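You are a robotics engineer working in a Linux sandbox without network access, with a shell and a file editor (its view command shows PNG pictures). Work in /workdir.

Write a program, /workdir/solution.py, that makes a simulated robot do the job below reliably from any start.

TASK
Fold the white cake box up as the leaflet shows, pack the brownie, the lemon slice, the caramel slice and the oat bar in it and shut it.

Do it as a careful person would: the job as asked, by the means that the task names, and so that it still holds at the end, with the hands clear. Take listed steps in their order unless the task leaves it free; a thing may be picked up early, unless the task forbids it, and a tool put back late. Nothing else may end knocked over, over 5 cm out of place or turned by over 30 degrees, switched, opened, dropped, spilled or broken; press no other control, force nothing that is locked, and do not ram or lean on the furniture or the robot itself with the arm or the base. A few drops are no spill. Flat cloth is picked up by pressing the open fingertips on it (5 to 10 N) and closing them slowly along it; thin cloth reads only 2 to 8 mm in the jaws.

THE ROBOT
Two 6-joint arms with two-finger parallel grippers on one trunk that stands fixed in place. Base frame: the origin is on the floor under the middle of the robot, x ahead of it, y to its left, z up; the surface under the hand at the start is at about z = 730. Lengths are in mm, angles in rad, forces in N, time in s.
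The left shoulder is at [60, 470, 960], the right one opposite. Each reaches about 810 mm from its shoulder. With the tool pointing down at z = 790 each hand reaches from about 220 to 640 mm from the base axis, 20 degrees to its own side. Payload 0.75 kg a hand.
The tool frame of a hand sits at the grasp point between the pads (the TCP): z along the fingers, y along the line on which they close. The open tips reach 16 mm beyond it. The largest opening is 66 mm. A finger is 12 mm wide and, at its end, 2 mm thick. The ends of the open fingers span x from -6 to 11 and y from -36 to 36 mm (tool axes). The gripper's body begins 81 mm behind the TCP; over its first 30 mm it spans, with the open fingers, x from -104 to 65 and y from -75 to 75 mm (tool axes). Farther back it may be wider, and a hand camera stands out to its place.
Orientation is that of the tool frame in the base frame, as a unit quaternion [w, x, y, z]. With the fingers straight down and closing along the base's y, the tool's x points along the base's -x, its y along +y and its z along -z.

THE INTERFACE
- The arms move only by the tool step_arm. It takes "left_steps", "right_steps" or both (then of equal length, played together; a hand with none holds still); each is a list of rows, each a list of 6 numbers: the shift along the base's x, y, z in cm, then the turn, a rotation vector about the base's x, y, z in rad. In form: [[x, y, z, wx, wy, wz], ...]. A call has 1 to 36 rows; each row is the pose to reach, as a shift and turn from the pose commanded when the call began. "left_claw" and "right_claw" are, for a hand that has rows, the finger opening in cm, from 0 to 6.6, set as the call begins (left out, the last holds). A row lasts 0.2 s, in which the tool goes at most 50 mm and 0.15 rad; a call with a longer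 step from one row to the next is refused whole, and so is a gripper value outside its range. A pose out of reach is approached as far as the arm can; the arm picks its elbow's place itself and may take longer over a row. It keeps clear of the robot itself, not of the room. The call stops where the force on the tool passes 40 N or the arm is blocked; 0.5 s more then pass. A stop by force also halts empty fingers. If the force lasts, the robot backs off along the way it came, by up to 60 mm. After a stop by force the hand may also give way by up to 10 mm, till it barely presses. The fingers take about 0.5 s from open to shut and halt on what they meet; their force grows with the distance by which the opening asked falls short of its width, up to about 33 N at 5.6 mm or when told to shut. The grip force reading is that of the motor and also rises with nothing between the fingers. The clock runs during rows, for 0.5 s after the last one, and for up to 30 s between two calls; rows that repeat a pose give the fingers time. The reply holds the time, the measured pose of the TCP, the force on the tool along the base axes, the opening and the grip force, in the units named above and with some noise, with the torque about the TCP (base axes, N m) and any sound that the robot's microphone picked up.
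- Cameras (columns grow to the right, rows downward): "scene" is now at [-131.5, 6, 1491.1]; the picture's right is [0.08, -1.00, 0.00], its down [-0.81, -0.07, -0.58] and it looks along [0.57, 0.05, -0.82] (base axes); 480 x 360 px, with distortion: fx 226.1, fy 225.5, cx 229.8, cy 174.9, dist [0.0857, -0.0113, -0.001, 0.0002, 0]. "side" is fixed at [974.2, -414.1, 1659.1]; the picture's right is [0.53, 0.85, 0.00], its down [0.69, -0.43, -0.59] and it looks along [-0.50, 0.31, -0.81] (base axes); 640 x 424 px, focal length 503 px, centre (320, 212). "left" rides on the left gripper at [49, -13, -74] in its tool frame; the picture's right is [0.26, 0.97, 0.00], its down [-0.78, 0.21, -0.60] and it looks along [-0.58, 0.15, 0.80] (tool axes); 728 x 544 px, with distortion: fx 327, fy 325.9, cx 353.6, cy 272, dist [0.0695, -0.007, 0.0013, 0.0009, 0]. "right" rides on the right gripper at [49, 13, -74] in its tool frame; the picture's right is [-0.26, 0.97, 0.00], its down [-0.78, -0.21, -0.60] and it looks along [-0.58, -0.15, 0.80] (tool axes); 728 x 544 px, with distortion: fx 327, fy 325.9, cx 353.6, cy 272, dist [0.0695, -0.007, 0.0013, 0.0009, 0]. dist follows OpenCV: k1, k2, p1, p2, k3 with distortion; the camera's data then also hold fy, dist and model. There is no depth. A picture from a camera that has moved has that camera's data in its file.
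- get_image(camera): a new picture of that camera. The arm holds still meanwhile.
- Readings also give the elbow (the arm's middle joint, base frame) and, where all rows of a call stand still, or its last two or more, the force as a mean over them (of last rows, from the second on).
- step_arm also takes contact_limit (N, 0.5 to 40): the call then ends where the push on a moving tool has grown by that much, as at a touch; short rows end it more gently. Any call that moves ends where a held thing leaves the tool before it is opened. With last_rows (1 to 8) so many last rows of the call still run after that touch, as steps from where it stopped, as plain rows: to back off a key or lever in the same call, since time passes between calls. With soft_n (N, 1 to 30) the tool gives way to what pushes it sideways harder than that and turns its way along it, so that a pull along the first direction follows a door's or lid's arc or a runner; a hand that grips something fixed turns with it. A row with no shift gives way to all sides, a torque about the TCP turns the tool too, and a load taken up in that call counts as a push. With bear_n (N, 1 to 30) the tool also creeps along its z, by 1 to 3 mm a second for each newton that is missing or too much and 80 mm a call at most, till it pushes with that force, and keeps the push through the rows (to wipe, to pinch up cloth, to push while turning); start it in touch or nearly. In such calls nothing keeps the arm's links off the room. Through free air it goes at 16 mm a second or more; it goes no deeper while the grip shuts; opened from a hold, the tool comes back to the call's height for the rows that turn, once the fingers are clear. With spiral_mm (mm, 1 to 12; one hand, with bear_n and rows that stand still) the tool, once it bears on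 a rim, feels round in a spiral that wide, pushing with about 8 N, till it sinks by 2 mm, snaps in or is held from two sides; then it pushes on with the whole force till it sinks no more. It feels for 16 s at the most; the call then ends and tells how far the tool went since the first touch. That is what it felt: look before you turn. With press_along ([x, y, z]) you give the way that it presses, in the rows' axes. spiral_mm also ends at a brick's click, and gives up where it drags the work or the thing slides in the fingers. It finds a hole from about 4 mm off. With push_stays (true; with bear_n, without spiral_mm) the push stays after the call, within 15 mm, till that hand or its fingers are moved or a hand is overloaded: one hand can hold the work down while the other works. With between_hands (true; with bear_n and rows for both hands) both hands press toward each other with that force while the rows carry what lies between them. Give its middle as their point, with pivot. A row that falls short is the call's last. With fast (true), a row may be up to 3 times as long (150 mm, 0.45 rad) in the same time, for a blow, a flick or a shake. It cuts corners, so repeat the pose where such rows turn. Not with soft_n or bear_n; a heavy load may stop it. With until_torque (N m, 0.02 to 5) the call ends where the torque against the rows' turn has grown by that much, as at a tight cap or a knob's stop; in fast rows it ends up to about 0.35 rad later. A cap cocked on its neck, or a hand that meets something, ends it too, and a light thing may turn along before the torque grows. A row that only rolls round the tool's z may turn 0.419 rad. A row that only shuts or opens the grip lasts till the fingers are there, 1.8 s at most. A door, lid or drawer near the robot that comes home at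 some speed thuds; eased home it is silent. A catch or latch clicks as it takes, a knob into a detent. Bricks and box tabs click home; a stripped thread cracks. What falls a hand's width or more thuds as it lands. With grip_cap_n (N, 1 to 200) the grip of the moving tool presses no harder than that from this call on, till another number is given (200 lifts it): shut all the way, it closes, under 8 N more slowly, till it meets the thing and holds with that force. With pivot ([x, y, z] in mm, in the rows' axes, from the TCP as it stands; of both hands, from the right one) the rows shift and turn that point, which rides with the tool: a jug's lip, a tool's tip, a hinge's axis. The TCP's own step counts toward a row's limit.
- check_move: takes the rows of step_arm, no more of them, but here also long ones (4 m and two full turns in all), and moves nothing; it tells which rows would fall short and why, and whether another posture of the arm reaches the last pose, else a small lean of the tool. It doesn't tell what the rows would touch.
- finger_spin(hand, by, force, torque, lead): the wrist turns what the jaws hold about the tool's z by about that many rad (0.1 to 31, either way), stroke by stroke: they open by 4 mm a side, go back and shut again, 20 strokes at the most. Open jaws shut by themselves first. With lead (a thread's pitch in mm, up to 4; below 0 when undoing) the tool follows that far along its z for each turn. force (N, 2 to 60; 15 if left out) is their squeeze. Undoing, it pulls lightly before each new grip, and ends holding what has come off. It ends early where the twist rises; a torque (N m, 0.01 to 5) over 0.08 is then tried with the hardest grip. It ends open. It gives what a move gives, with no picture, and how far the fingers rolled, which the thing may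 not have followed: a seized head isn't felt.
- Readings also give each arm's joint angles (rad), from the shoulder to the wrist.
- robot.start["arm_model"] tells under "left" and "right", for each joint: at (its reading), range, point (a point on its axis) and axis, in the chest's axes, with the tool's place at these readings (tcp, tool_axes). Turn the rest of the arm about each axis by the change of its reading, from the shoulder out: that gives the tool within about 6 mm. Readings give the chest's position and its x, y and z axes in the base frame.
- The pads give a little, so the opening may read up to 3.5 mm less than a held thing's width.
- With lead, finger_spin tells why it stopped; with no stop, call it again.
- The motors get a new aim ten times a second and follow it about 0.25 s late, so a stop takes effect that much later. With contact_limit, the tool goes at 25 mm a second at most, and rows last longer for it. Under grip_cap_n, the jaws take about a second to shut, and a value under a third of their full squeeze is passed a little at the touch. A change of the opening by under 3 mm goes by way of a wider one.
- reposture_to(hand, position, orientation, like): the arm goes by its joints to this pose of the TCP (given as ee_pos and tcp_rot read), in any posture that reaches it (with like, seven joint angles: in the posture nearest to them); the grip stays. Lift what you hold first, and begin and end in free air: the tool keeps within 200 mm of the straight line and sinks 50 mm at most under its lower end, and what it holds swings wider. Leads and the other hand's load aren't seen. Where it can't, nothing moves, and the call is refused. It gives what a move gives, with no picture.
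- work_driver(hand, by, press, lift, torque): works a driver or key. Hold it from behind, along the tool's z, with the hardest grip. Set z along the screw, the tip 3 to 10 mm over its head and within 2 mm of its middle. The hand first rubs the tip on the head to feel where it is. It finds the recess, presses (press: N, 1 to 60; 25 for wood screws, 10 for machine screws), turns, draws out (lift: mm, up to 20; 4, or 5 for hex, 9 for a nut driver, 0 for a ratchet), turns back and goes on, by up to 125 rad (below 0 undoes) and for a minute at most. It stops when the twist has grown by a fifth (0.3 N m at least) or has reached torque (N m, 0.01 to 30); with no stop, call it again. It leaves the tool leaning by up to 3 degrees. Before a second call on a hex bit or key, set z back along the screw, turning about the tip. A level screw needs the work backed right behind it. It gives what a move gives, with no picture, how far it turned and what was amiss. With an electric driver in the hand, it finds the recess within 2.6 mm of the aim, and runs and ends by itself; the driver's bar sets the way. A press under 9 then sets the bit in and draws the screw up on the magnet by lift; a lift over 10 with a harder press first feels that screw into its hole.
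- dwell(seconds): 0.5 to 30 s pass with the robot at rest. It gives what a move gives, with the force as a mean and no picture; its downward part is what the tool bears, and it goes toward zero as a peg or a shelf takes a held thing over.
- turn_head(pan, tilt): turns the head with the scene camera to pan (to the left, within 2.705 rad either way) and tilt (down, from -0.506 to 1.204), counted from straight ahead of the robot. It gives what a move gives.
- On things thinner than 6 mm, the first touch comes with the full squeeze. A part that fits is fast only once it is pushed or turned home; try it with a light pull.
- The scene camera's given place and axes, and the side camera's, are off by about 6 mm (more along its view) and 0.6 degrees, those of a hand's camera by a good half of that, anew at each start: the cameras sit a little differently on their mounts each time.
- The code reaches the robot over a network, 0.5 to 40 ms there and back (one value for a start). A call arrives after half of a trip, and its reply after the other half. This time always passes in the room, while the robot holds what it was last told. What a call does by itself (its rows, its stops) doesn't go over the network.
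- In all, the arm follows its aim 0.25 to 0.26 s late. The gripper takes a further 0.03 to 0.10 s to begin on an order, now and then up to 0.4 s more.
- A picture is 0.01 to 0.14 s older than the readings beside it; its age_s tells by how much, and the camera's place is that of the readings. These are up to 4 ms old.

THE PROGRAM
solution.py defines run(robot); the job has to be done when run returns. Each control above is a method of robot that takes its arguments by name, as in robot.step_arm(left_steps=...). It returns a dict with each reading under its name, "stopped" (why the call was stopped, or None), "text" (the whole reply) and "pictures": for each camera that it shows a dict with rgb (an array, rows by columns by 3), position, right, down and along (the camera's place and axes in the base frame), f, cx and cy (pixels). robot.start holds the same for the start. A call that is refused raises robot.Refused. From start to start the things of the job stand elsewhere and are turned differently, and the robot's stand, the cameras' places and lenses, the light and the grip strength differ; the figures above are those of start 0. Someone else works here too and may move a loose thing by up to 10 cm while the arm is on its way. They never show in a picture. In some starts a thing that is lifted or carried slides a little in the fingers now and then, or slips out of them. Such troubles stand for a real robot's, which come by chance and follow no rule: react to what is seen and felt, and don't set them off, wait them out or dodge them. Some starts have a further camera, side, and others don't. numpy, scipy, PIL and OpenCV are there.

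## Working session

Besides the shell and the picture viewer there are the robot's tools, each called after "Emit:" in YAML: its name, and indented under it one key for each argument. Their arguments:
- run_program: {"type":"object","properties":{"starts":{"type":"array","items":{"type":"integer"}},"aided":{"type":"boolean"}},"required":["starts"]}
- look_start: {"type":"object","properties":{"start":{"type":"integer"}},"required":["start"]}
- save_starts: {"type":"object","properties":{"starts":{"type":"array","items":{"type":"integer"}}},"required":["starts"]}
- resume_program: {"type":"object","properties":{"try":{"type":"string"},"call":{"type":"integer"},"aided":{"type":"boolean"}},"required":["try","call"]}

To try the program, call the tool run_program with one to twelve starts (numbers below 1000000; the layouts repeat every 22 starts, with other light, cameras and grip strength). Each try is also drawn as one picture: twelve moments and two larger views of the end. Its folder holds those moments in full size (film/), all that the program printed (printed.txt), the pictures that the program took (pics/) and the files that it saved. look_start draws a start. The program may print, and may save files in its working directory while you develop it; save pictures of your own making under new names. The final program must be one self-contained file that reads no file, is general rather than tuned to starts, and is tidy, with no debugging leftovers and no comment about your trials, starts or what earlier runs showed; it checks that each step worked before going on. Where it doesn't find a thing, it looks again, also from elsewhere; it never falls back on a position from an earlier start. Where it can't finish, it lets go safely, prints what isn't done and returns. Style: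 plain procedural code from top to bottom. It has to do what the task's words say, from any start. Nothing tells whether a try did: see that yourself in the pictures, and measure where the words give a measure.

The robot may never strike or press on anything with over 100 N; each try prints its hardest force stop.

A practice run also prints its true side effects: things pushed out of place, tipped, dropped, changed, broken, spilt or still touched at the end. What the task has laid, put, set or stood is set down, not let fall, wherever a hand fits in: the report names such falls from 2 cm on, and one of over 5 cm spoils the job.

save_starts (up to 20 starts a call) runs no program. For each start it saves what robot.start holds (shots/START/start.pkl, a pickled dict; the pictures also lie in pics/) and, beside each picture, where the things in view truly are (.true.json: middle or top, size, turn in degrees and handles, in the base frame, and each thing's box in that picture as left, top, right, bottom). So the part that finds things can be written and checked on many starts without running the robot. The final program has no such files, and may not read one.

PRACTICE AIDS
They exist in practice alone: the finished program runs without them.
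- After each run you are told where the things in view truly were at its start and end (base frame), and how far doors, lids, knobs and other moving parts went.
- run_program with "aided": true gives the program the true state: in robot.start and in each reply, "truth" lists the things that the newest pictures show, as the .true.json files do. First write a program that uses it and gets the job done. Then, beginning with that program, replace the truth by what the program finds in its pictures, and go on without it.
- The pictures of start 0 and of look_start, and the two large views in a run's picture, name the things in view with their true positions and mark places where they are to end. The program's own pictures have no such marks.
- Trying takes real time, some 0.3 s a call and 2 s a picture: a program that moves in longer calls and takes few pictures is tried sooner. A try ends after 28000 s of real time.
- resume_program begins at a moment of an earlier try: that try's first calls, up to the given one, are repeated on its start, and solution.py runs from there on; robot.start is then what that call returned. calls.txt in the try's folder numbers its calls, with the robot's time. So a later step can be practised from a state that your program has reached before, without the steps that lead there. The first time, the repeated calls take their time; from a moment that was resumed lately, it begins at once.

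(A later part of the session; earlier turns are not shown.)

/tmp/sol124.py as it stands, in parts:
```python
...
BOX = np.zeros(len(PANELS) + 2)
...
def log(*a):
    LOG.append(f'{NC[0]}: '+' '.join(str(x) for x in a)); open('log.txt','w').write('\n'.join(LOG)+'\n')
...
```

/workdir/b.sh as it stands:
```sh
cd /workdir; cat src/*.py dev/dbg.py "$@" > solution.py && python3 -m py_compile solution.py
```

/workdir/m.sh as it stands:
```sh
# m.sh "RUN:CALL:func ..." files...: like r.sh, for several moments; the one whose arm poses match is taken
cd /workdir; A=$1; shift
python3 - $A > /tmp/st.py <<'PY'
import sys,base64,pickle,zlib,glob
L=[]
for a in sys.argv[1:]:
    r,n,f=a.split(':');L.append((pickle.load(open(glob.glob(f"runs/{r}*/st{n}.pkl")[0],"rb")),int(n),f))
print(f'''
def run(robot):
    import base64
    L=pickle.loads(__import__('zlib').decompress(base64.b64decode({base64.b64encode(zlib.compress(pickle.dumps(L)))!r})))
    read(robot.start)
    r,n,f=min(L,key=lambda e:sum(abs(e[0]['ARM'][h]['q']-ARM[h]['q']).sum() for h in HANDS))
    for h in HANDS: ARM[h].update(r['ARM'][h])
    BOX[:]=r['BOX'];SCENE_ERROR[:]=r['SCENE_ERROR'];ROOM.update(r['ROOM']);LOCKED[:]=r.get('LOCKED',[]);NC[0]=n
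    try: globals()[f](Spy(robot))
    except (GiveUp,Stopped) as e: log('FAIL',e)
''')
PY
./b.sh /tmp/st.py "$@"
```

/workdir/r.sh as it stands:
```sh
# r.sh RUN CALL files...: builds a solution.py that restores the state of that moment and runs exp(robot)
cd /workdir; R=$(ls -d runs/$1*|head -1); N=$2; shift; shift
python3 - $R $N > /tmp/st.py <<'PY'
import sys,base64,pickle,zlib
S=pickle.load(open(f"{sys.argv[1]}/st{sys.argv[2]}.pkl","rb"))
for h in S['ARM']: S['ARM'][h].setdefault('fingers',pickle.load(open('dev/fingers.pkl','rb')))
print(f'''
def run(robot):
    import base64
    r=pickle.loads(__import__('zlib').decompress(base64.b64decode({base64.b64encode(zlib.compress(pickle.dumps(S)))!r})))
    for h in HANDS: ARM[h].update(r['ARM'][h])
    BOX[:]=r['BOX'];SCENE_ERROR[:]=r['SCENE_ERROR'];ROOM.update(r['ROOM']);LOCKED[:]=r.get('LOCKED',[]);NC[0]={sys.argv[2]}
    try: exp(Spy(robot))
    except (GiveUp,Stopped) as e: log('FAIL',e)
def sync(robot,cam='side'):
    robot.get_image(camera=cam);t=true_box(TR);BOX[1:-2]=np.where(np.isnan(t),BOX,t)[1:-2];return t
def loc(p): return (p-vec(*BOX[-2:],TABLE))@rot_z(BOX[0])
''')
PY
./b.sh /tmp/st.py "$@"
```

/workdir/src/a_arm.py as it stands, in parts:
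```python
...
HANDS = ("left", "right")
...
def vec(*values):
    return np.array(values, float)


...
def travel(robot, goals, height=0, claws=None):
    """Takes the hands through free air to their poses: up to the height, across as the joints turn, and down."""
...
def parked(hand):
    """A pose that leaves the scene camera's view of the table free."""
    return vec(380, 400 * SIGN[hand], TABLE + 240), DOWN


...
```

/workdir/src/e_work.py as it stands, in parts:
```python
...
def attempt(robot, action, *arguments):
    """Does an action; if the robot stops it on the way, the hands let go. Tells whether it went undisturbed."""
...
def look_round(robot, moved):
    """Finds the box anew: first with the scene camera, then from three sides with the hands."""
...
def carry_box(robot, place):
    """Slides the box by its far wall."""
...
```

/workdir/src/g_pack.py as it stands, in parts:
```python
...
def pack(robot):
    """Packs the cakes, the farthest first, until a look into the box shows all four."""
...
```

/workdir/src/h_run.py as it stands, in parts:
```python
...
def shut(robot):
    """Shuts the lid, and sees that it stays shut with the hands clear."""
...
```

```bash
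cd /workdir && cat > dev/e11.py <<'P'
def shove(robot):
    old=BOX.copy();carry_box(robot,vec(335,-100,0.3));travel(robot,{h:parked(h) for h in HANDS},200);BOX[:]=old
    pack(robot);shut(robot);log('again');attempt(robot,lower_lid);look_round(robot,{"back": (20, 90), "lid": (0, 94), "flap": (10, 110)})
P
ls runs/180_start289/st4*.pkl; ./m.sh "169_start245:429:shove" dev/e11.py
```

```text
runs/180_start289/st412.pkl
runs/180_start289/st451.pkl
runs/180_start289/st466.pkl
runs/180_start289/st49.pkl
```

Emit:
resume_program:
  try: "169_start245"
  call: 429
  aided: true

```text
start 245: the program ran to its end; ended at 1725 s after 175 calls; force stops 0; side effects: none; picture: runs/181_start245/film.png
truly, at the start (base frame, mm): white cake box middle [353.0, -83.0, 731.0], turned 158.0 degrees; brownie middle [730.0, 280.0, 746.0], turned 89.0 degrees; white cake box inside top [353.0, -84.0, 733.0], turned 158.0 degrees; lemon slice middle [657.0, 278.0, 744.0], turned 84.0 degrees; caramel slice middle [585.0, 281.0, 745.0], turned 82.0 degrees; oat bar middle [514.0, 293.0, 745.0], turned 88.0 degrees; white cake box right side middle [235.0, -36.0, 731.0], turned to 0.0 degrees (shut 90.0, open 0.0); white cake box right front ear middle [276.0, 68.0, 731.0], turned to -0.0 degrees (shut 90.0, open 0.0); white cake box right back ear middle [194.0, -140.0, 731.0], turned to 0.0 degrees (shut 90.0, open 0.0); white cake box front wall middle [394.0, 22.0, 731.0], turned to -0.0 degrees (shut 90.0, open 0.0); white cake box back wall middle [312.0, -187.0, 731.0], turned to -0.0 degrees (shut 90.0, open 0.0); white cake box wall top middle [405.0, 49.0, 731.0], turned to -0.0 degrees (shut 90.0, open 0.0); white cake box inner wall middle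 [415.0, 75.0, 731.0], turned to -0.0 degrees (shut 90.0, open 0.0); white cake box left side middle [471.0, -130.0, 731.0], turned to 0.0 degrees (shut 90.0, open 0.0); white cake box left front ear middle [513.0, -25.0, 731.0], turned to -0.0 degrees (shut 90.0, open 0.0); white cake box right lid wing middle [163.0, -247.0, 731.0], turned to 0.0 degrees (shut 90.0, open 0.0)
truly, at the end (base frame, mm): white cake box middle [380.0, -39.0, 731.0], turned -179.0 degrees; white cake box inside top [380.0, -41.0, 733.0], turned -179.0 degrees; lemon slice middle [434.0, -7.0, 743.0], turned 91.0 degrees; caramel slice middle [329.0, -5.0, 744.0], turned 91.0 degrees; oat bar middle [382.0, -12.0, 744.0], turned 91.0 degrees; chimney biscuit middle [468.0, 478.0, 766.0], turned -90.0 degrees; forked tree biscuit middle [516.0, 478.0, 776.0], turned -90.0 degrees; fence biscuit middle [468.0, 563.0, 760.0], turned -90.0 degrees; forked tree biscuit middle [564.0, 478.0, 776.0], turned -90.0 degrees; snowman biscuit middle [516.0, 563.0, 775.0], turned -90.0 degrees; pointed tree biscuit middle [564.0, 563.0, 781.0], turned -90.0 degrees; small biscuit holder middle [540.0, 563.0, 739.0], turned -90.0 degrees; fence biscuit middle [468.0, 648.0, 760.0], turned -90.0 degrees; gingerbread man middle [516.0, 648.0, 774.0], turned -90.0 degrees; white cake box back wall middle [381.0, -126.0, 757.0], turned to 89.8 degrees (shut 90.0, open 0.0); ridge biscuit middle [612.0, 563.0, 766.0], turned -90.0 degrees
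truly, parts that move: white cake box right side turns from 90 (shut) to 0 (open) degrees: 0 at the start, 0 to 89.5 on the way, 89.5 at the end; white cake box right front ear turns from 90 (shut) to 0 (open) degrees: -0 at the start, -0 to -0 on the way, -0 at the end; white cake box right back ear turns from 90 (shut) to 0 (open) degrees: 0 at the start, 0 to 90.5 on the way, 89.6 at the end; white cake box front wall turns from 90 (shut) to 0 (open) degrees: -0 at the start, -0 to 90.1 on the way, 89.4 at the end; white cake box back wall turns from 90 (shut) to 0 (open) degrees: -0 at the start, -0 to 90.5 on the way, 89.8 at the end; white cake box wall top turns from 90 (shut) to 0 (open) degrees: -0 at the start, -0 to 88.7 on the way, 88.5 at the end; white cake box inner wall turns from 90 (shut) to 0 (open) degrees: -0 at the start, -0 to 90.7 on the way, 90.7 at the end; white cake box left side turns from 90 (shut) to 0 (open) degrees: 0 at the start, 0 to 89.5 on the way, 89.5 at the end
```

```bash
cd /workdir && cut -c1-220 runs/181_start245/log.txt; grep -h "ear\|Efn" runs/169_start245/log.txt | tail -3 | cut -c1-200
```

```text
439:   UNSEEN th=1 F=90 T=86 I=94 B=26 L=-3 Fl=60 Sn=90 Efn=90 Ebn=85 Wn=91 Sf=88 Eff=90 Ebf=88 Wf=89 x=381 y=-45 | err th-16 T-3 I+3 x+47 y+51
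450:   see th=17 F=90 T=86 I=94 B=26 L=-2 Fl=59 Sn=89 Efn=90 Ebn=86 Wn=92 Sf=89 Eff=90 Ebf=87 Wf=90 x=336 y=-98 | err T-3 I+3
452:   see th=17 F=90 T=86 I=94 B=26 L=-2 Fl=59 Sn=90 Efn=90 Ebn=83 Wn=91 Sf=88 Eff=90 Ebf=86 Wf=89 x=334 y=-96 | err T-3 I+3 Ebn-3
452: carry_box
459:   see th=-0 F=90 T=86 I=94 B=26 L=-1 Fl=59 Sn=89 Efn=90 Ebn=86 Wn=91 Sf=89 Eff=90 Ebf=87 Wf=90 x=381 y=-48 | err T-3 x+3 y-3
462:   see th=0 F=90 T=86 I=94 B=26 L=-2 Fl=59 Sn=89 Efn=90 Ebn=85 Wn=91 Sf=89 Eff=90 Ebf=88 Wf=88 x=380 y=-46 | err T-3 I+3
464: move_cake lemon slice
470:   see th=0 F=90 T=86 I=94 B=27 L=-3 Fl=59 Sn=89 Efn=90 Ebn=85 Wn=91 Sf=88 Eff=90 Ebf=88 Wf=88 x=380 y=-46 | err T-3 I+3
472: move_cake lemon slice
478:   see th=0 F=90 T=86 I=94 B=27 L=-3 Fl=59 Sn=89 Efn=90 Ebn=85 Wn=91 Sf=88 Eff=90 Ebf=88 Wf=88 x=380 y=-46 | err T-3 I+3
480: move_cake lemon slice
486:   see th=0 F=90 T=86 I=94 B=27 L=-3 Fl=59 Sn=90 Efn=90 Ebn=85 Wn=91 Sf=88 Eff=90 Ebf=88 Wf=88 x=380 y=-46 | err T-3 I+3
488: move_cake caramel slice
503:   see th=0 F=90 T=86 I=94 B=26 L=-2 Fl=59 Sn=89 Efn=90 Ebn=85 Wn=91 Sf=89 Eff=90 Ebf=88 Wf=88 x=380 y=-47 | err T-3 I+3
505: move_cake oat bar
520:   see th=0 F=90 T=86 I=94 B=26 L=-2 Fl=59 Sn=90 Efn=90 Ebn=85 Wn=91 Sf=88 Eff=90 Ebf=88 Wf=88 x=380 y=-46 | err T-3 I+3
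522: move_cake lemon slice
528:   see th=0 F=90 T=86 I=94 B=27 L=-3 Fl=58 Sn=90 Efn=90 Ebn=85 Wn=91 Sf=88 Eff=90 Ebf=88 Wf=88 x=380 y=-46 | err T-3 I+3
530: move_cake lemon slice
536:   see th=0 F=90 T=86 I=94 B=27 L=-3 Fl=58 Sn=90 Efn=90 Ebn=85 Wn=91 Sf=88 Eff=90 Ebf=88 Wf=88 x=380 y=-46 | err T-3 I+3
538: move_cake lemon slice
544:   see th=0 F=90 T=86 I=94 B=27 L=-3 Fl=58 Sn=90 Efn=90 Ebn=85 Wn=91 Sf=89 Eff=90 Ebf=88 Wf=88 x=380 y=-47 | err T-3 I+3
546: move_cake lemon slice
561:   see th=0 F=90 T=86 I=94 B=27 L=-3 Fl=58 Sn=90 Efn=90 Ebn=85 Wn=91 Sf=88 Eff=90 Ebf=88 Wf=88 x=380 y=-46 | err T-3 I+3
561: lower_lid
586:   see th=-0 F=90 T=86 I=94 B=91 L=86 Fl=69 Sn=93 Efn=90 Ebn=90 Wn=91 Sf=95 Eff=90 Ebf=90 Wf=88 x=381 y=-46 | err T-3 I+3 L-6 Fl-20 Sn+4 Sf+5 x+3
588:   see th=-0 F=90 T=86 I=94 B=89 L=91 Fl=69 Sn=93 Efn=90 Ebn=90 Wn=91 Sf=92 Eff=90 Ebf=90 Wf=88 x=379 y=-46 | err T-3 I+3 Fl-20 Sn+4 Sf+3
589: again
589: lower_lid
604:   see th=0 F=90 T=86 I=94 B=90 L=87 Fl=65 Sn=93 Efn=90 Ebn=90 Wn=91 Sf=90 Eff=90 Ebf=90 Wf=88 x=384 y=-43 | err I+3 L-5 Fl-23 Sn+3 x+4 y-4
584:   see th=1 F=90 T=86 I=94 B=24 L=-0 Fl=56 Sn=90 Efn=90 Ebn=82 Wn=91 Sf=89 Eff=90 Ebf=85 Wf=89 x=381 y=-42 | err T-3 I+3 Fl-3 Ebn-4 Ebf-3
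605:   see th=1 F=90 T=86 I=94 B=24 L=-0 Fl=56 Sn=89 Efn=90 Ebn=82 Wn=91 Sf=89 Eff=90 Ebf=85 Wf=89 x=381 y=-43 | err T-3 I+3 Fl-4 Ebn-4 Ebf-3
626:   see th=1 F=90 T=86 I=94 B=24 L=-0 Fl=55 Sn=89 Efn=90 Ebn=82 Wn=91 Sf=89 Eff=90 Ebf=85 Wf=89 x=381 y=-42 | err T-3 I+3 Fl-4 Ebn-4 Ebf-3
```

View /workdir/runs/181_start245/film.png

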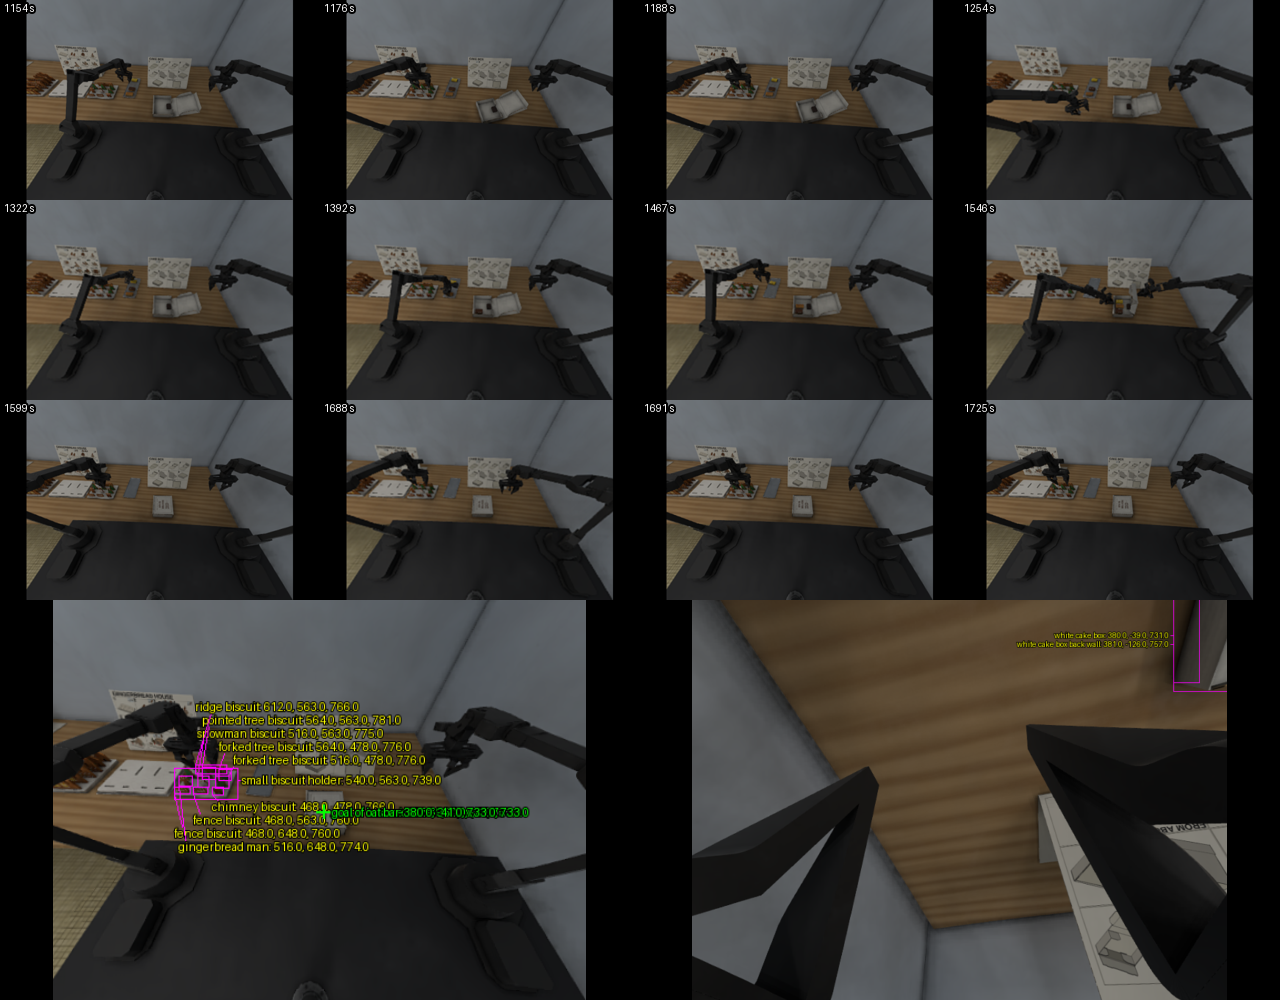

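```bash
cd /workdir && cat src/*.py > solution.py && python3 -m py_compile solution.py && (python3 -m pyflakes solution.py 2>&1 | head; awk 'length>130' solution.py | wc -l; wc solution.py; grep -n "truth\|open(\|pickle" solution.py); cp solution.py final_v1.py
```

```text
python3.13: No module named pyflakes
0
 1690 11104 82334 solution.py
```

Emit:
run_program:
  starts: [1012,1013,1014,1015,1016,1017,1018,1019,1020,1021,1022]

```text
start 1012: the program ran to its end; ended at 1320 s after 460 calls; force stops 0; side effects: none; picture: runs/182_start1012/film.png
truly, at the start (base frame, mm): white cake box middle [459.0, -157.0, 731.0], turned 156.0 degrees; brownie middle [427.0, 280.0, 746.0], turned -99.0 degrees; white cake box inside top [458.0, -159.0, 733.0], turned 156.0 degrees; lemon slice middle [499.0, 271.0, 744.0], turned -104.0 degrees; caramel slice middle [569.0, 258.0, 745.0], turned -106.0 degrees; oat bar middle [638.0, 237.0, 745.0], turned -100.0 degrees; white cake box right side middle [343.0, -105.0, 731.0], turned to 0.0 degrees (shut 90.0, open 0.0); white cake box right front ear middle [389.0, -3.0, 731.0], turned to -0.0 degrees (shut 90.0, open 0.0); white cake box right back ear middle [297.0, -207.0, 731.0], turned to 0.0 degrees (shut 90.0, open 0.0); white cake box front wall middle [505.0, -55.0, 731.0], turned to -0.0 degrees (shut 90.0, open 0.0); white cake box back wall middle [413.0, -260.0, 731.0], turned to -0.0 degrees (shut 90.0, open 0.0); white cake box wall top middle [517.0, -28.0, 731.0], turned to -0.0 degrees (shut 90.0, open 0.0); white cake box right lid wing middle [261.0, -313.0, 731.0], turned to 0.0 degrees (shut 90.0, open 0.0); white cake box inner wall middle [528.0, -3.0, 731.0], turned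 to -0.0 degrees (shut 90.0, open 0.0); small steel tray middle [533.0, 261.0, 735.0], turned -102.0 degrees; white cake box lid middle [369.0, -357.0, 731.0], turned to 0.0 degrees (shut 90.0, open 0.0)
truly, at the end (base frame, mm): white cake box middle [382.0, -43.0, 731.0], turned 180.0 degrees; brownie middle [436.0, -3.0, 745.0], turned -91.0 degrees; white cake box inside top [382.0, -45.0, 733.0], turned 180.0 degrees; lemon slice middle [385.0, -10.0, 743.0], turned -90.0 degrees; caramel slice middle [384.0, -86.0, 744.0], turned -91.0 degrees; oat bar middle [330.0, -14.0, 744.0], turned -91.0 degrees; chimney biscuit middle [518.0, 428.0, 766.0], turned -90.0 degrees; forked tree biscuit middle [566.0, 428.0, 776.0], turned -90.0 degrees; fence biscuit middle [518.0, 513.0, 760.0], turned -90.0 degrees; snowman biscuit middle [566.0, 513.0, 775.0], turned -90.0 degrees; forked tree biscuit middle [614.0, 428.0, 776.0], turned -90.0 degrees; white cake box back wall middle [381.0, -131.0, 757.0], turned to 87.6 degrees (shut 90.0, open 0.0); fence biscuit middle [518.0, 598.0, 760.0], turned -90.0 degrees; small steel tray middle [533.0, 261.0, 735.0], turned -102.0 degrees; pointed tree biscuit middle [614.0, 513.0, 781.0], turned -90.0 degrees; white cake box left back ear middle [454.0, -127.0, 757.0], turned to 89.5 degrees (shut 90.0, open 0.0)
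truly, parts that move: white cake box right side turns from 90 (shut) to 0 (open) degrees: 0 at the start, 0 to 147.9 on the way, 90.1 at the end; white cake box right front ear turns from 90 (shut) to 0 (open) degrees: -0 at the start, -27.8 to 149 on the way, 89.6 at the end; white cake box right back ear turns from 90 (shut) to 0 (open) degrees: 0 at the start, -27.8 to 155.5 on the way, 89.5 at the end; white cake box front wall turns from 90 (shut) to 0 (open) degrees: -0 at the start, -0.1 to 90.5 on the way, 89.5 at the end; white cake box back wall turns from 90 (shut) to 0 (open) degrees: -0 at the start, -0.8 to 90.5 on the way, 87.6 at the end; white cake box wall top turns from 90 (shut) to 0 (open) degrees: -0 at the start, -1.1 to 95 on the way, 92.2 at the end; white cake box right lid wing turns from 90 (shut) to 0 (open) degrees: 0 at the start, 0 to 160.6 on the way, 90.4 at the end; white cake box inner wall turns from 90 (shut) to 0 (open) degrees: -0 at the start, -0 to 129.2 on the way, 87 at the end
The box is folded, packed and shut.

start 1013: the program ran to its end; ended at 1319 s after 463 calls; force stops 0; side effects: none; picture: runs/182_start1013/film.png
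truly, at the start (base frame, mm): white cake box middle [436.0, -12.0, 731.0], turned -164.0 degrees; brownie middle [588.0, 304.0, 746.0], turned 105.0 degrees; white cake box inside top [436.0, -13.0, 733.0], turned -164.0 degrees; lemon slice middle [519.0, 283.0, 744.0], turned 100.0 degrees; caramel slice middle [448.0, 266.0, 745.0], turned 98.0 degrees; oat bar middle [377.0, 258.0, 745.0], turned 104.0 degrees; white cake box right side middle [313.0, -46.0, 731.0], turned to 0.0 degrees (shut 90.0, open 0.0); white cake box right front ear middle [283.0, 63.0, 731.0], turned to -0.0 degrees (shut 90.0, open 0.0); white cake box right back ear middle [343.0, -153.0, 731.0], turned to 0.0 degrees (shut 90.0, open 0.0); white cake box front wall middle [406.0, 97.0, 731.0], turned to -0.0 degrees (shut 90.0, open 0.0); white cake box back wall middle [466.0, -120.0, 731.0], turned to -0.0 degrees (shut 90.0, open 0.0); white cake box wall top middle [398.0, 124.0, 731.0], turned to -0.0 degrees (shut 90.0, open 0.0); chimney biscuit middle [518.0, 478.0, 766.0], turned -90.0 degrees; white cake box inner wall middle [390.0, 152.0, 731.0], turned to -0.0 degrees (shut 90.0, open 0.0); forked tree biscuit middle [566.0, 478.0, 776.0], turned -90.0 degrees; white cake box left side middle [558.0, 22.0, 731.0], turned to 0.0 degrees (shut 90.0, open 0.0)
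truly, at the end (base frame, mm): white cake box middle [383.0, -43.0, 731.0], turned -180.0 degrees; brownie middle [328.0, 2.0, 745.0], turned 91.0 degrees; white cake box inside top [383.0, -45.0, 733.0], turned -180.0 degrees; lemon slice middle [331.0, -81.0, 743.0], turned 91.0 degrees; caramel slice middle [383.0, -3.0, 744.0], turned 91.0 degrees; oat bar middle [435.0, -10.0, 744.0], turned 90.0 degrees; chimney biscuit middle [518.0, 478.0, 766.0], turned -90.0 degrees; forked tree biscuit middle [566.0, 478.0, 776.0], turned -90.0 degrees; small steel tray middle [483.0, 278.0, 735.0], turned 102.0 degrees; fence biscuit middle [518.0, 563.0, 760.0], turned -90.0 degrees; snowman biscuit middle [566.0, 563.0, 775.0], turned -90.0 degrees; forked tree biscuit middle [614.0, 478.0, 776.0], turned -90.0 degrees; white cake box back wall middle [384.0, -130.0, 757.0], turned to 90.0 degrees (shut 90.0, open 0.0); white cake box right back ear middle [310.0, -127.0, 757.0], turned to 89.6 degrees (shut 90.0, open 0.0); white cake box left back ear middle [457.0, -126.0, 757.0], turned to 89.6 degrees (shut 90.0, open 0.0); pointed tree biscuit middle [614.0, 563.0, 781.0], turned -90.0 degrees
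truly, parts that move: white cake box right side turns from 90 (shut) to 0 (open) degrees: 0 at the start, 0 to 148.2 on the way, 89.4 at the end; white cake box right front ear turns from 90 (shut) to 0 (open) degrees: -0 at the start, -27.8 to 147 on the way, 89.6 at the end; white cake box right back ear turns from 90 (shut) to 0 (open) degrees: 0 at the start, -28.1 to 153.1 on the way, 89.6 at the end; white cake box front wall turns from 90 (shut) to 0 (open) degrees: -0 at the start, -0.2 to 90.6 on the way, 89.4 at the end; white cake box back wall turns from 90 (shut) to 0 (open) degrees: -0 at the start, -0.8 to 90.5 on the way, 90 at the end; white cake box wall top turns from 90 (shut) to 0 (open) degrees: -0 at the start, -0.4 to 89.4 on the way, 87.9 at the end; white cake box inner wall turns from 90 (shut) to 0 (open) degrees: -0 at the start, -0 to 133.5 on the way, 91.3 at the end; white cake box left side turns from 90 (shut) to 0 (open) degrees: 0 at the start, 0 to 148.3 on the way, 89.4 at the end
The box is folded, packed and shut.

start 1014: the program ran to its end; ended at 1199 s after 416 calls; force stops 0; side effects: none; picture: runs/182_start1014/film.png
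truly, at the start (base frame, mm): white cake box middle [279.0, -75.0, 731.0], turned 172.0 degrees; brownie middle [284.0, 217.0, 746.0], turned -106.0 degrees; white cake box inside top [279.0, -76.0, 733.0], turned 172.0 degrees; lemon slice middle [354.0, 201.0, 744.0], turned -111.0 degrees; caramel slice middle [423.0, 180.0, 745.0], turned -113.0 degrees; oat bar middle [489.0, 151.0, 745.0], turned -107.0 degrees; chimney biscuit middle [418.0, 428.0, 766.0], turned -90.0 degrees; forked tree biscuit middle [466.0, 428.0, 776.0], turned -90.0 degrees; white cake box front wall middle [294.0, 37.0, 731.0], turned to -0.0 degrees (shut 90.0, open 0.0); small steel tray middle [387.0, 187.0, 735.0], turned -109.0 degrees; forked tree biscuit middle [514.0, 428.0, 776.0], turned -90.0 degrees; white cake box left front ear middle [420.0, 20.0, 731.0], turned to -0.0 degrees (shut 90.0, open 0.0); white cake box wall top middle [297.0, 65.0, 731.0], turned to -0.0 degrees (shut 90.0, open 0.0); white cake box left side middle [405.0, -91.0, 731.0], turned to 0.0 degrees (shut 90.0, open 0.0); white cake box inner wall middle [301.0, 93.0, 731.0], turned to -0.0 degrees (shut 90.0, open 0.0); snowman biscuit middle [466.0, 513.0, 775.0], turned -90.0 degrees
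truly, at the end (base frame, mm): white cake box middle [377.0, -51.0, 731.0], turned 179.0 degrees; brownie middle [432.0, -6.0, 745.0], turned -91.0 degrees; white cake box inside top [377.0, -52.0, 733.0], turned 179.0 degrees; lemon slice middle [379.0, -12.0, 743.0], turned -90.0 degrees; caramel slice middle [377.0, -88.0, 744.0], turned -91.0 degrees; oat bar middle [326.0, -18.0, 744.0], turned -91.0 degrees; chimney biscuit middle [418.0, 428.0, 766.0], turned -90.0 degrees; forked tree biscuit middle [466.0, 428.0, 776.0], turned -90.0 degrees; forked tree biscuit middle [514.0, 428.0, 776.0], turned -90.0 degrees; snowman biscuit middle [466.0, 513.0, 775.0], turned -90.0 degrees; fence biscuit middle [418.0, 513.0, 760.0], turned -90.0 degrees; pointed tree biscuit middle [514.0, 513.0, 781.0], turned -90.0 degrees; small biscuit holder middle [490.0, 513.0, 739.0], turned -90.0 degrees; gingerbread man middle [466.0, 598.0, 774.0], turned -90.0 degrees; ridge biscuit middle [562.0, 513.0, 766.0], turned -90.0 degrees; fence biscuit middle [418.0, 598.0, 760.0], turned -90.0 degrees
truly, parts that move: white cake box front wall turns from 90 (shut) to 0 (open) degrees: -0 at the start, -0.4 to 90.6 on the way, 89.4 at the end; white cake box left front ear turns from 90 (shut) to 0 (open) degrees: -0 at the start, -30.3 to 148.8 on the way, 89.6 at the end; white cake box wall top turns from 90 (shut) to 0 (open) degrees: -0 at the start, -0.4 to 94.4 on the way, 92.3 at the end; white cake box left side turns from 90 (shut) to 0 (open) degrees: 0 at the start, 0 to 148.9 on the way, 89.5 at the end; white cake box inner wall turns from 90 (shut) to 0 (open) degrees: -0 at the start, -0 to 131.1 on the way, 86.9 at the end; white cake box left lid wing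 turns from 90 (shut) to 0 (open) degrees: 0 at the start, 0 to 171.8 on the way, 91.1 at the end; white cake box lid flap turns from 90 (shut) to 0 (open) degrees: 0 at the start, 0 to 114.9 on the way, 86 at the end; white cake box right front ear turns from 90 (shut) to 0 (open) degrees: -0 at the start, -26.3 to 149.1 on the way, 89.6 at the end
The box is folded, packed and shut.

start 1015: the program ran to its end; ended at 1239 s after 429 calls; force stops 0; side effects: none; picture: runs/182_start1015/film.png
truly, at the start (base frame, mm): white cake box middle [353.0, -83.0, 731.0], turned 158.0 degrees; brownie middle [730.0, 280.0, 746.0], turned 89.0 degrees; white cake box inside top [353.0, -84.0, 733.0], turned 158.0 degrees; lemon slice middle [657.0, 278.0, 744.0], turned 84.0 degrees; caramel slice middle [585.0, 281.0, 745.0], turned 82.0 degrees; oat bar middle [514.0, 293.0, 745.0], turned 88.0 degrees; white cake box front wall middle [394.0, 22.0, 731.0], turned to -0.0 degrees (shut 90.0, open 0.0); white cake box wall top middle [405.0, 49.0, 731.0], turned to -0.0 degrees (shut 90.0, open 0.0); white cake box right side middle [235.0, -36.0, 731.0], turned to 0.0 degrees (shut 90.0, open 0.0); white cake box right front ear middle [276.0, 68.0, 731.0], turned to -0.0 degrees (shut 90.0, open 0.0); white cake box inner wall middle [415.0, 75.0, 731.0], turned to -0.0 degrees (shut 90.0, open 0.0); white cake box back wall middle [312.0, -187.0, 731.0], turned to -0.0 degrees (shut 90.0, open 0.0); white cake box left side middle [471.0, -130.0, 731.0], turned to 0.0 degrees (shut 90.0, open 0.0); white cake box left front ear middle [513.0, -25.0, 731.0], turned to -0.0 degrees (shut 90.0, open 0.0); white cake box right back ear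 middle [194.0, -140.0, 731.0], turned to 0.0 degrees (shut 90.0, open 0.0); white cake box left back ear middle [430.0, -233.0, 731.0], turned to 0.0 degrees (shut 90.0, open 0.0)
truly, at the end (base frame, mm): white cake box middle [378.0, -42.0, 731.0], turned -180.0 degrees; brownie middle [382.0, -97.0, 745.0], turned 1.0 degrees; white cake box inside top [378.0, -44.0, 733.0], turned -180.0 degrees; lemon slice middle [325.0, -6.0, 743.0], turned 91.0 degrees; caramel slice middle [379.0, -7.0, 744.0], turned 90.0 degrees; oat bar middle [433.0, -12.0, 744.0], turned 91.0 degrees; chimney biscuit middle [468.0, 478.0, 766.0], turned -90.0 degrees; forked tree biscuit middle [516.0, 478.0, 776.0], turned -90.0 degrees; fence biscuit middle [468.0, 563.0, 760.0], turned -90.0 degrees; forked tree biscuit middle [564.0, 478.0, 776.0], turned -90.0 degrees; snowman biscuit middle [516.0, 563.0, 775.0], turned -90.0 degrees; pointed tree biscuit middle [564.0, 563.0, 781.0], turned -90.0 degrees; white cake box back wall middle [379.0, -129.0, 757.0], turned to 89.8 degrees (shut 90.0, open 0.0); small biscuit holder middle [540.0, 563.0, 739.0], turned -90.0 degrees; white cake box left back ear middle [452.0, -125.0, 757.0], turned to 89.6 degrees (shut 90.0, open 0.0); white cake box right back ear middle [305.0, -126.0, 757.0], turned to 89.6 degrees (shut 90.0, open 0.0)
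truly, parts that move: white cake box front wall turns from 90 (shut) to 0 (open) degrees: -0 at the start, -0.2 to 90.6 on the way, 89.4 at the end; white cake box wall top turns from 90 (shut) to 0 (open) degrees: -0 at the start, -0.8 to 91.6 on the way, 89.9 at the end; white cake box right side turns from 90 (shut) to 0 (open) degrees: 0 at the start, 0 to 148.7 on the way, 89.5 at the end; white cake box right front ear turns from 90 (shut) to 0 (open) degrees: -0 at the start, -29.9 to 154.8 on the way, 89.6 at the end; white cake box inner wall turns from 90 (shut) to 0 (open) degrees: -0 at the start, -0 to 134.7 on the way, 89.3 at the end; white cake box back wall turns from 90 (shut) to 0 (open) degrees: -0 at the start, -1.1 to 90.5 on the way, 89.8 at the end; white cake box left side turns from 90 (shut) to 0 (open) degrees: 0 at the start, 0 to 149.3 on the way, 89.5 at the end; white cake box left front ear turns from 90 (shut) to 0 (open) degrees: -0 at the start, -31.9 to 147.3 on the way, 89.6 at the end
The box is folded, packed and shut.

start 1016: the program ran to its end; ended at 1281 s after 452 calls; force stops 0; side effects: none; picture: runs/182_start1016/film.png
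truly, at the start (base frame, mm): white cake box middle [439.0, -146.0, 731.0], turned -169.0 degrees; brownie middle [649.0, 217.0, 746.0], turned 89.0 degrees; white cake box inside top [439.0, -148.0, 733.0], turned -169.0 degrees; lemon slice middle [577.0, 215.0, 744.0], turned 84.0 degrees; caramel slice middle [505.0, 218.0, 745.0], turned 82.0 degrees; oat bar middle [433.0, 231.0, 745.0], turned 88.0 degrees; white cake box right front ear middle [293.0, -59.0, 731.0], turned to -0.0 degrees (shut 90.0, open 0.0); white cake box right side middle [314.0, -169.0, 731.0], turned to 0.0 degrees (shut 90.0, open 0.0); white cake box front wall middle [418.0, -36.0, 731.0], turned to -0.0 degrees (shut 90.0, open 0.0); white cake box wall top middle [413.0, -7.0, 731.0], turned to -0.0 degrees (shut 90.0, open 0.0); white cake box inner wall middle [408.0, 21.0, 731.0], turned to -0.0 degrees (shut 90.0, open 0.0); white cake box right back ear middle [334.0, -279.0, 731.0], turned to 0.0 degrees (shut 90.0, open 0.0); small steel tray middle [541.0, 221.0, 735.0], turned 86.0 degrees; white cake box back wall middle [459.0, -256.0, 731.0], turned to -0.0 degrees (shut 90.0, open 0.0); white cake box left front ear middle [543.0, -12.0, 731.0], turned to -0.0 degrees (shut 90.0, open 0.0); white cake box left side middle [564.0, -123.0, 731.0], turned to 0.0 degrees (shut 90.0, open 0.0)
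truly, at the end (base frame, mm): white cake box middle [376.0, -47.0, 731.0], turned 179.0 degrees; brownie middle [325.0, -3.0, 745.0], turned 90.0 degrees; white cake box inside top [376.0, -49.0, 733.0], turned 179.0 degrees; lemon slice middle [325.0, -85.0, 743.0], turned 89.0 degrees; caramel slice middle [379.0, -11.0, 744.0], turned 89.0 degrees; oat bar middle [431.0, -18.0, 744.0], turned 91.0 degrees; chimney biscuit middle [518.0, 428.0, 766.0], turned -90.0 degrees; forked tree biscuit middle [566.0, 428.0, 776.0], turned -90.0 degrees; fence biscuit middle [518.0, 513.0, 760.0], turned -90.0 degrees; snowman biscuit middle [566.0, 513.0, 775.0], turned -90.0 degrees; forked tree biscuit middle [614.0, 428.0, 776.0], turned -90.0 degrees; white cake box back wall middle [375.0, -135.0, 757.0], turned to 87.6 degrees (shut 90.0, open 0.0); fence biscuit middle [518.0, 598.0, 760.0], turned -90.0 degrees; pointed tree biscuit middle [614.0, 513.0, 781.0], turned -90.0 degrees; white cake box left back ear middle [449.0, -132.0, 757.0], turned to 89.4 degrees (shut 90.0, open 0.0); white cake box right back ear middle [302.0, -130.0, 757.0], turned to 89.5 degrees (shut 90.0, open 0.0)
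truly, parts that move: white cake box right front ear turns from 90 (shut) to 0 (open) degrees: -0 at the start, -29.1 to 144.2 on the way, 89.6 at the end; white cake box right side turns from 90 (shut) to 0 (open) degrees: 0 at the start, 0 to 148.5 on the way, 89.6 at the end; white cake box front wall turns from 90 (shut) to 0 (open) degrees: -0 at the start, -0.1 to 90.6 on the way, 89.5 at the end; white cake box wall top turns from 90 (shut) to 0 (open) degrees: -0 at the start, -0.3 to 94.9 on the way, 93 at the end; white cake box inner wall turns from 90 (shut) to 0 (open) degrees: -0 at the start, -0 to 127.6 on the way, 86.2 at the end; white cake box right back ear turns from 90 (shut) to 0 (open) degrees: 0 at the start, -29.6 to 154.1 on the way, 89.5 at the end; white cake box back wall turns from 90 (shut) to 0 (open) degrees: -0 at the start, -0.9 to 90.5 on the way, 87.6 at the end; white cake box left front ear turns from 90 (shut) to 0 (open) degrees: -0 at the start, -28.4 to 147.2 on the way, 89.6 at the end
The box is folded, packed and shut.

start 1017: the program ran to its end; ended at 1512 s after 534 calls; force stops 0; side effects: none; picture: runs/182_start1017/film.png
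truly, at the start (base frame, mm): white cake box middle [353.0, -62.0, 731.0], turned 163.0 degrees; brownie middle [521.0, 229.0, 746.0], turned 60.0 degrees; white cake box inside top [353.0, -63.0, 733.0], turned 163.0 degrees; lemon slice middle [457.0, 262.0, 744.0], turned 55.0 degrees; caramel slice middle [395.0, 299.0, 745.0], turned 53.0 degrees; oat bar middle [338.0, 344.0, 745.0], turned 59.0 degrees; small steel tray middle [428.0, 284.0, 735.0], turned 57.0 degrees; white cake box front wall middle [387.0, 45.0, 731.0], turned to -0.0 degrees (shut 90.0, open 0.0); chimney biscuit middle [418.0, 478.0, 766.0], turned -90.0 degrees; white cake box wall top middle [396.0, 73.0, 731.0], turned to -0.0 degrees (shut 90.0, open 0.0); white cake box right side middle [232.0, -23.0, 731.0], turned to 0.0 degrees (shut 90.0, open 0.0); white cake box inner wall middle [404.0, 100.0, 731.0], turned to -0.0 degrees (shut 90.0, open 0.0); forked tree biscuit middle [466.0, 478.0, 776.0], turned -90.0 degrees; white cake box right front ear middle [266.0, 84.0, 731.0], turned to -0.0 degrees (shut 90.0, open 0.0); white cake box left side middle [475.0, -100.0, 731.0], turned to 0.0 degrees (shut 90.0, open 0.0); white cake box back wall middle [320.0, -169.0, 731.0], turned to -0.0 degrees (shut 90.0, open 0.0)
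truly, at the end (base frame, mm): white cake box middle [377.0, -44.0, 731.0], turned 180.0 degrees; brownie middle [328.0, 0.0, 745.0], turned -90.0 degrees; white cake box inside top [377.0, -45.0, 733.0], turned 180.0 degrees; lemon slice middle [327.0, -81.0, 743.0], turned -90.0 degrees; caramel slice middle [395.0, 299.0, 745.0], turned 53.0 degrees; oat bar middle [338.0, 344.0, 745.0], turned 59.0 degrees; white cake box lid flap middle [377.0, -325.0, 844.0], turned to 62.4 degrees (shut 90.0, open 0.0); chimney biscuit middle [418.0, 478.0, 766.0], turned -90.0 degrees; forked tree biscuit middle [466.0, 478.0, 776.0], turned -90.0 degrees; white cake box lid middle [377.0, -250.0, 789.0], turned to -1.8 degrees (shut 90.0, open 0.0); white cake box left lid wing middle [474.0, -245.0, 808.0], turned to 90.5 degrees (shut 90.0, open 0.0); white cake box right lid wing middle [280.0, -244.0, 808.0], turned to 90.2 degrees (shut 90.0, open 0.0); forked tree biscuit middle [514.0, 478.0, 776.0], turned -90.0 degrees; fence biscuit middle [418.0, 563.0, 760.0], turned -90.0 degrees; snowman biscuit middle [466.0, 563.0, 775.0], turned -90.0 degrees; small steel tray middle [428.0, 284.0, 735.0], turned 57.0 degrees
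truly, parts that move: white cake box front wall turns from 90 (shut) to 0 (open) degrees: -0 at the start, -0.2 to 90.5 on the way, 89.4 at the end; white cake box wall top turns from 90 (shut) to 0 (open) degrees: -0 at the start, -0.5 to 90 on the way, 88.6 at the end; white cake box right side turns from 90 (shut) to 0 (open) degrees: 0 at the start, 0 to 148.1 on the way, 89.2 at the end; white cake box inner wall turns from 90 (shut) to 0 (open) degrees: -0 at the start, -0 to 127.8 on the way, 90.6 at the end; white cake box right front ear turns from 90 (shut) to 0 (open) degrees: -0 at the start, -27.8 to 145.4 on the way, 89.6 at the end; white cake box left side turns from 90 (shut) to 0 (open) degrees: 0 at the start, 0 to 150.7 on the way, 89.2 at the end; white cake box back wall turns from 90 (shut) to 0 (open) degrees: -0 at the start, -1.2 to 26.6 on the way, 26.6 at the end; white cake box left lid wing turns from 90 (shut) to 0 (open) degrees: 0 at the start, 0 to 170.8 on the way, 90.5 at the end
Not finished: not packed: caramel slice, oat bar. Not done: packing the cakes, shutting the lid.

start 1018: the program ran to its end; ended at 1171 s after 413 calls; force stops 0; side effects: none; picture: runs/182_start1018/film.png
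truly, at the start (base frame, mm): white cake box middle [361.0, -170.0, 731.0], turned 178.0 degrees; brownie middle [424.0, 247.0, 746.0], turned -77.0 degrees; white cake box inside top [361.0, -172.0, 733.0], turned 178.0 degrees; lemon slice middle [494.0, 266.0, 744.0], turned -82.0 degrees; caramel slice middle [564.0, 280.0, 745.0], turned -84.0 degrees; oat bar middle [636.0, 285.0, 745.0], turned -78.0 degrees; chimney biscuit middle [468.0, 428.0, 766.0], turned -90.0 degrees; forked tree biscuit middle [516.0, 428.0, 776.0], turned -90.0 degrees; small steel tray middle [530.0, 269.0, 735.0], turned -80.0 degrees; forked tree biscuit middle [564.0, 428.0, 776.0], turned -90.0 degrees; white cake box right front ear middle [238.0, -54.0, 731.0], turned to -0.0 degrees (shut 90.0, open 0.0); fence biscuit middle [468.0, 513.0, 760.0], turned -90.0 degrees; white cake box front wall middle [365.0, -58.0, 731.0], turned to -0.0 degrees (shut 90.0, open 0.0); white cake box wall top middle [366.0, -29.0, 731.0], turned to -0.0 degrees (shut 90.0, open 0.0); snowman biscuit middle [516.0, 513.0, 775.0], turned -90.0 degrees; white cake box inner wall middle [367.0, -1.0, 731.0], turned to -0.0 degrees (shut 90.0, open 0.0)
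truly, at the end (base frame, mm): white cake box middle [376.0, -44.0, 731.0], turned 179.0 degrees; brownie middle [431.0, -1.0, 745.0], turned -90.0 degrees; white cake box inside top [376.0, -46.0, 733.0], turned 179.0 degrees; lemon slice middle [378.0, -7.0, 743.0], turned -90.0 degrees; caramel slice middle [378.0, -85.0, 744.0], turned -90.0 degrees; oat bar middle [325.0, -15.0, 744.0], turned -90.0 degrees; chimney biscuit middle [468.0, 428.0, 766.0], turned -90.0 degrees; forked tree biscuit middle [516.0, 428.0, 776.0], turned -90.0 degrees; fence biscuit middle [468.0, 513.0, 760.0], turned -90.0 degrees; snowman biscuit middle [516.0, 513.0, 775.0], turned -90.0 degrees; forked tree biscuit middle [564.0, 428.0, 776.0], turned -90.0 degrees; pointed tree biscuit middle [564.0, 513.0, 781.0], turned -90.0 degrees; fence biscuit middle [468.0, 598.0, 760.0], turned -90.0 degrees; small biscuit holder middle [540.0, 513.0, 739.0], turned -90.0 degrees; gingerbread man middle [516.0, 598.0, 774.0], turned -90.0 degrees; small steel tray middle [530.0, 269.0, 735.0], turned -80.0 degrees
truly, parts that move: white cake box right front ear turns from 90 (shut) to 0 (open) degrees: -0 at the start, -27.9 to 147.1 on the way, 89.6 at the end; white cake box front wall turns from 90 (shut) to 0 (open) degrees: -0 at the start, -0.1 to 90.6 on the way, 89.4 at the end; white cake box wall top turns from 90 (shut) to 0 (open) degrees: -0 at the start, -0.4 to 91.7 on the way, 90.1 at the end; white cake box inner wall turns from 90 (shut) to 0 (open) degrees: -0 at the start, -0 to 126.3 on the way, 89.1 at the end; white cake box lid turns from 90 (shut) to 0 (open) degrees: 0 at the start, -2 to 91.9 on the way, 91.9 at the end; white cake box left lid wing turns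 from 90 (shut) to 0 (open) degrees: 0 at the start, 0 to 172 on the way, 90.2 at the end; white cake box lid flap turns from 90 (shut) to 0 (open) degrees: 0 at the start, 0 to 116.4 on the way, 88.3 at the end; white cake box back wall turns from 90 (shut) to 0 (open) degrees: -0 at the start, -1 to 90.5 on the way, 90 at the end
The box is folded, packed and shut.

start 1019: the program ran to its end; ended at 1203 s after 424 calls; force stops 0; side effects: none; picture: runs/182_start1019/film.png
truly, at the start (base frame, mm): white cake box middle [398.0, -101.0, 731.0], turned -169.0 degrees; brownie middle [562.0, 240.0, 746.0], turned 106.0 degrees; white cake box inside top [398.0, -103.0, 733.0], turned -169.0 degrees; lemon slice middle [494.0, 217.0, 744.0], turned 101.0 degrees; caramel slice middle [424.0, 198.0, 745.0], turned 99.0 degrees; oat bar middle [352.0, 189.0, 745.0], turned 105.0 degrees; chimney biscuit middle [518.0, 428.0, 766.0], turned -90.0 degrees; small steel tray middle [458.0, 211.0, 735.0], turned 103.0 degrees; forked tree biscuit middle [566.0, 428.0, 776.0], turned -90.0 degrees; white cake box right front ear middle [251.0, -16.0, 731.0], turned to -0.0 degrees (shut 90.0, open 0.0); forked tree biscuit middle [614.0, 428.0, 776.0], turned -90.0 degrees; white cake box right side middle [273.0, -126.0, 731.0], turned to 0.0 degrees (shut 90.0, open 0.0); white cake box front wall middle [375.0, 9.0, 731.0], turned to -0.0 degrees (shut 90.0, open 0.0); white cake box wall top middle [370.0, 37.0, 731.0], turned to -0.0 degrees (shut 90.0, open 0.0); fence biscuit middle [518.0, 513.0, 760.0], turned -90.0 degrees; white cake box inner wall middle [364.0, 65.0, 731.0], turned to -0.0 degrees (shut 90.0, open 0.0)
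truly, at the end (base frame, mm): white cake box middle [381.0, -44.0, 731.0], turned 180.0 degrees; brownie middle [327.0, -1.0, 745.0], turned 91.0 degrees; white cake box inside top [381.0, -46.0, 733.0], turned 180.0 degrees; lemon slice middle [329.0, -82.0, 743.0], turned 90.0 degrees; caramel slice middle [383.0, -9.0, 744.0], turned 90.0 degrees; oat bar middle [435.0, -12.0, 744.0], turned 90.0 degrees; chimney biscuit middle [518.0, 428.0, 766.0], turned -90.0 degrees; forked tree biscuit middle [566.0, 428.0, 776.0], turned -90.0 degrees; fence biscuit middle [518.0, 513.0, 760.0], turned -90.0 degrees; snowman biscuit middle [566.0, 513.0, 775.0], turned -90.0 degrees; forked tree biscuit middle [614.0, 428.0, 776.0], turned -90.0 degrees; fence biscuit middle [518.0, 598.0, 760.0], turned -90.0 degrees; small steel tray middle [458.0, 211.0, 735.0], turned 103.0 degrees; white cake box back wall middle [380.0, -131.0, 757.0], turned to 89.4 degrees (shut 90.0, open 0.0); pointed tree biscuit middle [614.0, 513.0, 781.0], turned -90.0 degrees; white cake box left back ear middle [453.0, -128.0, 757.0], turned to 89.6 degrees (shut 90.0, open 0.0)
truly, parts that move: white cake box right front ear turns from 90 (shut) to 0 (open) degrees: -0 at the start, -28.2 to 151.5 on the way, 89.6 at the end; white cake box right side turns from 90 (shut) to 0 (open) degrees: 0 at the start, 0 to 148.3 on the way, 89.5 at the end; white cake box front wall turns from 90 (shut) to 0 (open) degrees: -0 at the start, -0.2 to 90.6 on the way, 89.4 at the end; white cake box wall top turns from 90 (shut) to 0 (open) degrees: -0 at the start, -0.3 to 94 on the way, 92 at the end; white cake box inner wall turns from 90 (shut) to 0 (open) degrees: -0 at the start, -0 to 134.7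 on the way, 87.2 at the end; white cake box lid flap turns from 90 (shut) to 0 (open) degrees: 0 at the start, 0 to 115.3 on the way, 87.4 at the end; white cake box right lid wing turns from 90 (shut) to 0 (open) degrees: 0 at the start, 0 to 159 on the way, 90.5 at the end; white cake box lid turns from 90 (shut) to 0 (open) degrees: 0 at the start, -1.9 to 92.6 on the way, 92.6 at the end
The box is folded, packed and shut.

start 1020: the program ran to its end; ended at 1248 s after 439 calls; force stops 0; side effects: none; picture: runs/182_start1020/film.png
truly, at the start (base frame, mm): white cake box middle [343.0, -67.0, 731.0], turned -163.0 degrees; brownie middle [534.0, 229.0, 746.0], turned 98.0 degrees; white cake box inside top [343.0, -69.0, 733.0], turned -163.0 degrees; lemon slice middle [463.0, 215.0, 744.0], turned 93.0 degrees; caramel slice middle [391.0, 206.0, 745.0], turned 91.0 degrees; oat bar middle [319.0, 206.0, 745.0], turned 97.0 degrees; chimney biscuit middle [468.0, 478.0, 766.0], turned -90.0 degrees; white cake box back wall middle [376.0, -174.0, 731.0], turned to -0.0 degrees (shut 90.0, open 0.0); forked tree biscuit middle [516.0, 478.0, 776.0], turned -90.0 degrees; white cake box right side middle [221.0, -104.0, 731.0], turned to 0.0 degrees (shut 90.0, open 0.0); white cake box front wall middle [310.0, 40.0, 731.0], turned to -0.0 degrees (shut 90.0, open 0.0); white cake box left side middle [465.0, -30.0, 731.0], turned to 0.0 degrees (shut 90.0, open 0.0); forked tree biscuit middle [564.0, 478.0, 776.0], turned -90.0 degrees; white cake box right back ear middle [254.0, -211.0, 731.0], turned to 0.0 degrees (shut 90.0, open 0.0); white cake box wall top middle [302.0, 68.0, 731.0], turned to -0.0 degrees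 (shut 90.0, open 0.0); white cake box left back ear middle [497.0, -137.0, 731.0], turned to 0.0 degrees (shut 90.0, open 0.0)
truly, at the end (base frame, mm): white cake box middle [383.0, -42.0, 731.0], turned -180.0 degrees; brownie middle [332.0, 4.0, 745.0], turned 91.0 degrees; white cake box inside top [383.0, -43.0, 733.0], turned -180.0 degrees; lemon slice middle [330.0, -82.0, 743.0], turned 91.0 degrees; caramel slice middle [386.0, -84.0, 744.0], turned 90.0 degrees; oat bar middle [437.0, -13.0, 744.0], turned 92.0 degrees; chimney biscuit middle [468.0, 478.0, 766.0], turned -90.0 degrees; forked tree biscuit middle [516.0, 478.0, 776.0], turned -90.0 degrees; forked tree biscuit middle [564.0, 478.0, 776.0], turned -90.0 degrees; fence biscuit middle [468.0, 563.0, 760.0], turned -90.0 degrees; snowman biscuit middle [516.0, 563.0, 775.0], turned -90.0 degrees; pointed tree biscuit middle [564.0, 563.0, 781.0], turned -90.0 degrees; small steel tray middle [426.0, 214.0, 735.0], turned 95.0 degrees; small biscuit holder middle [540.0, 563.0, 739.0], turned -90.0 degrees; white cake box back wall middle [383.0, -129.0, 757.0], turned to 88.2 degrees (shut 90.0, open 0.0); fence biscuit middle [468.0, 648.0, 760.0], turned -90.0 degrees
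truly, parts that move: white cake box back wall turns from 90 (shut) to 0 (open) degrees: -0 at the start, -1.5 to 90.5 on the way, 88.2 at the end; white cake box right side turns from 90 (shut) to 0 (open) degrees: 0 at the start, 0 to 148.6 on the way, 89.5 at the end; white cake box front wall turns from 90 (shut) to 0 (open) degrees: -0 at the start, -0.1 to 90.5 on the way, 89.5 at the end; white cake box left side turns from 90 (shut) to 0 (open) degrees: 0 at the start, 0 to 148.4 on the way, 89.5 at the end; white cake box right back ear turns from 90 (shut) to 0 (open) degrees: 0 at the start, -30 to 146.7 on the way, 89.5 at the end; white cake box wall top turns from 90 (shut) to 0 (open) degrees: -0 at the start, -0.5 to 94.7 on the way, 92.6 at the end; white cake box left back ear turns from 90 (shut) to 0 (open) degrees: 0 at the start, -28.7 to 150.6 on the way, 89.5 at the end; white cake box lid flap turns from 90 (shut) to 0 (open) degrees: 0 at the start, 0 to 116.8 on the way, 86.2 at the end
The box is folded, packed and shut.

start 1021: the program ran to its end; ended at 1507 s after 544 calls; force stops 1, the hardest at 44 N; side effects: none; picture: runs/182_start1021/film.png
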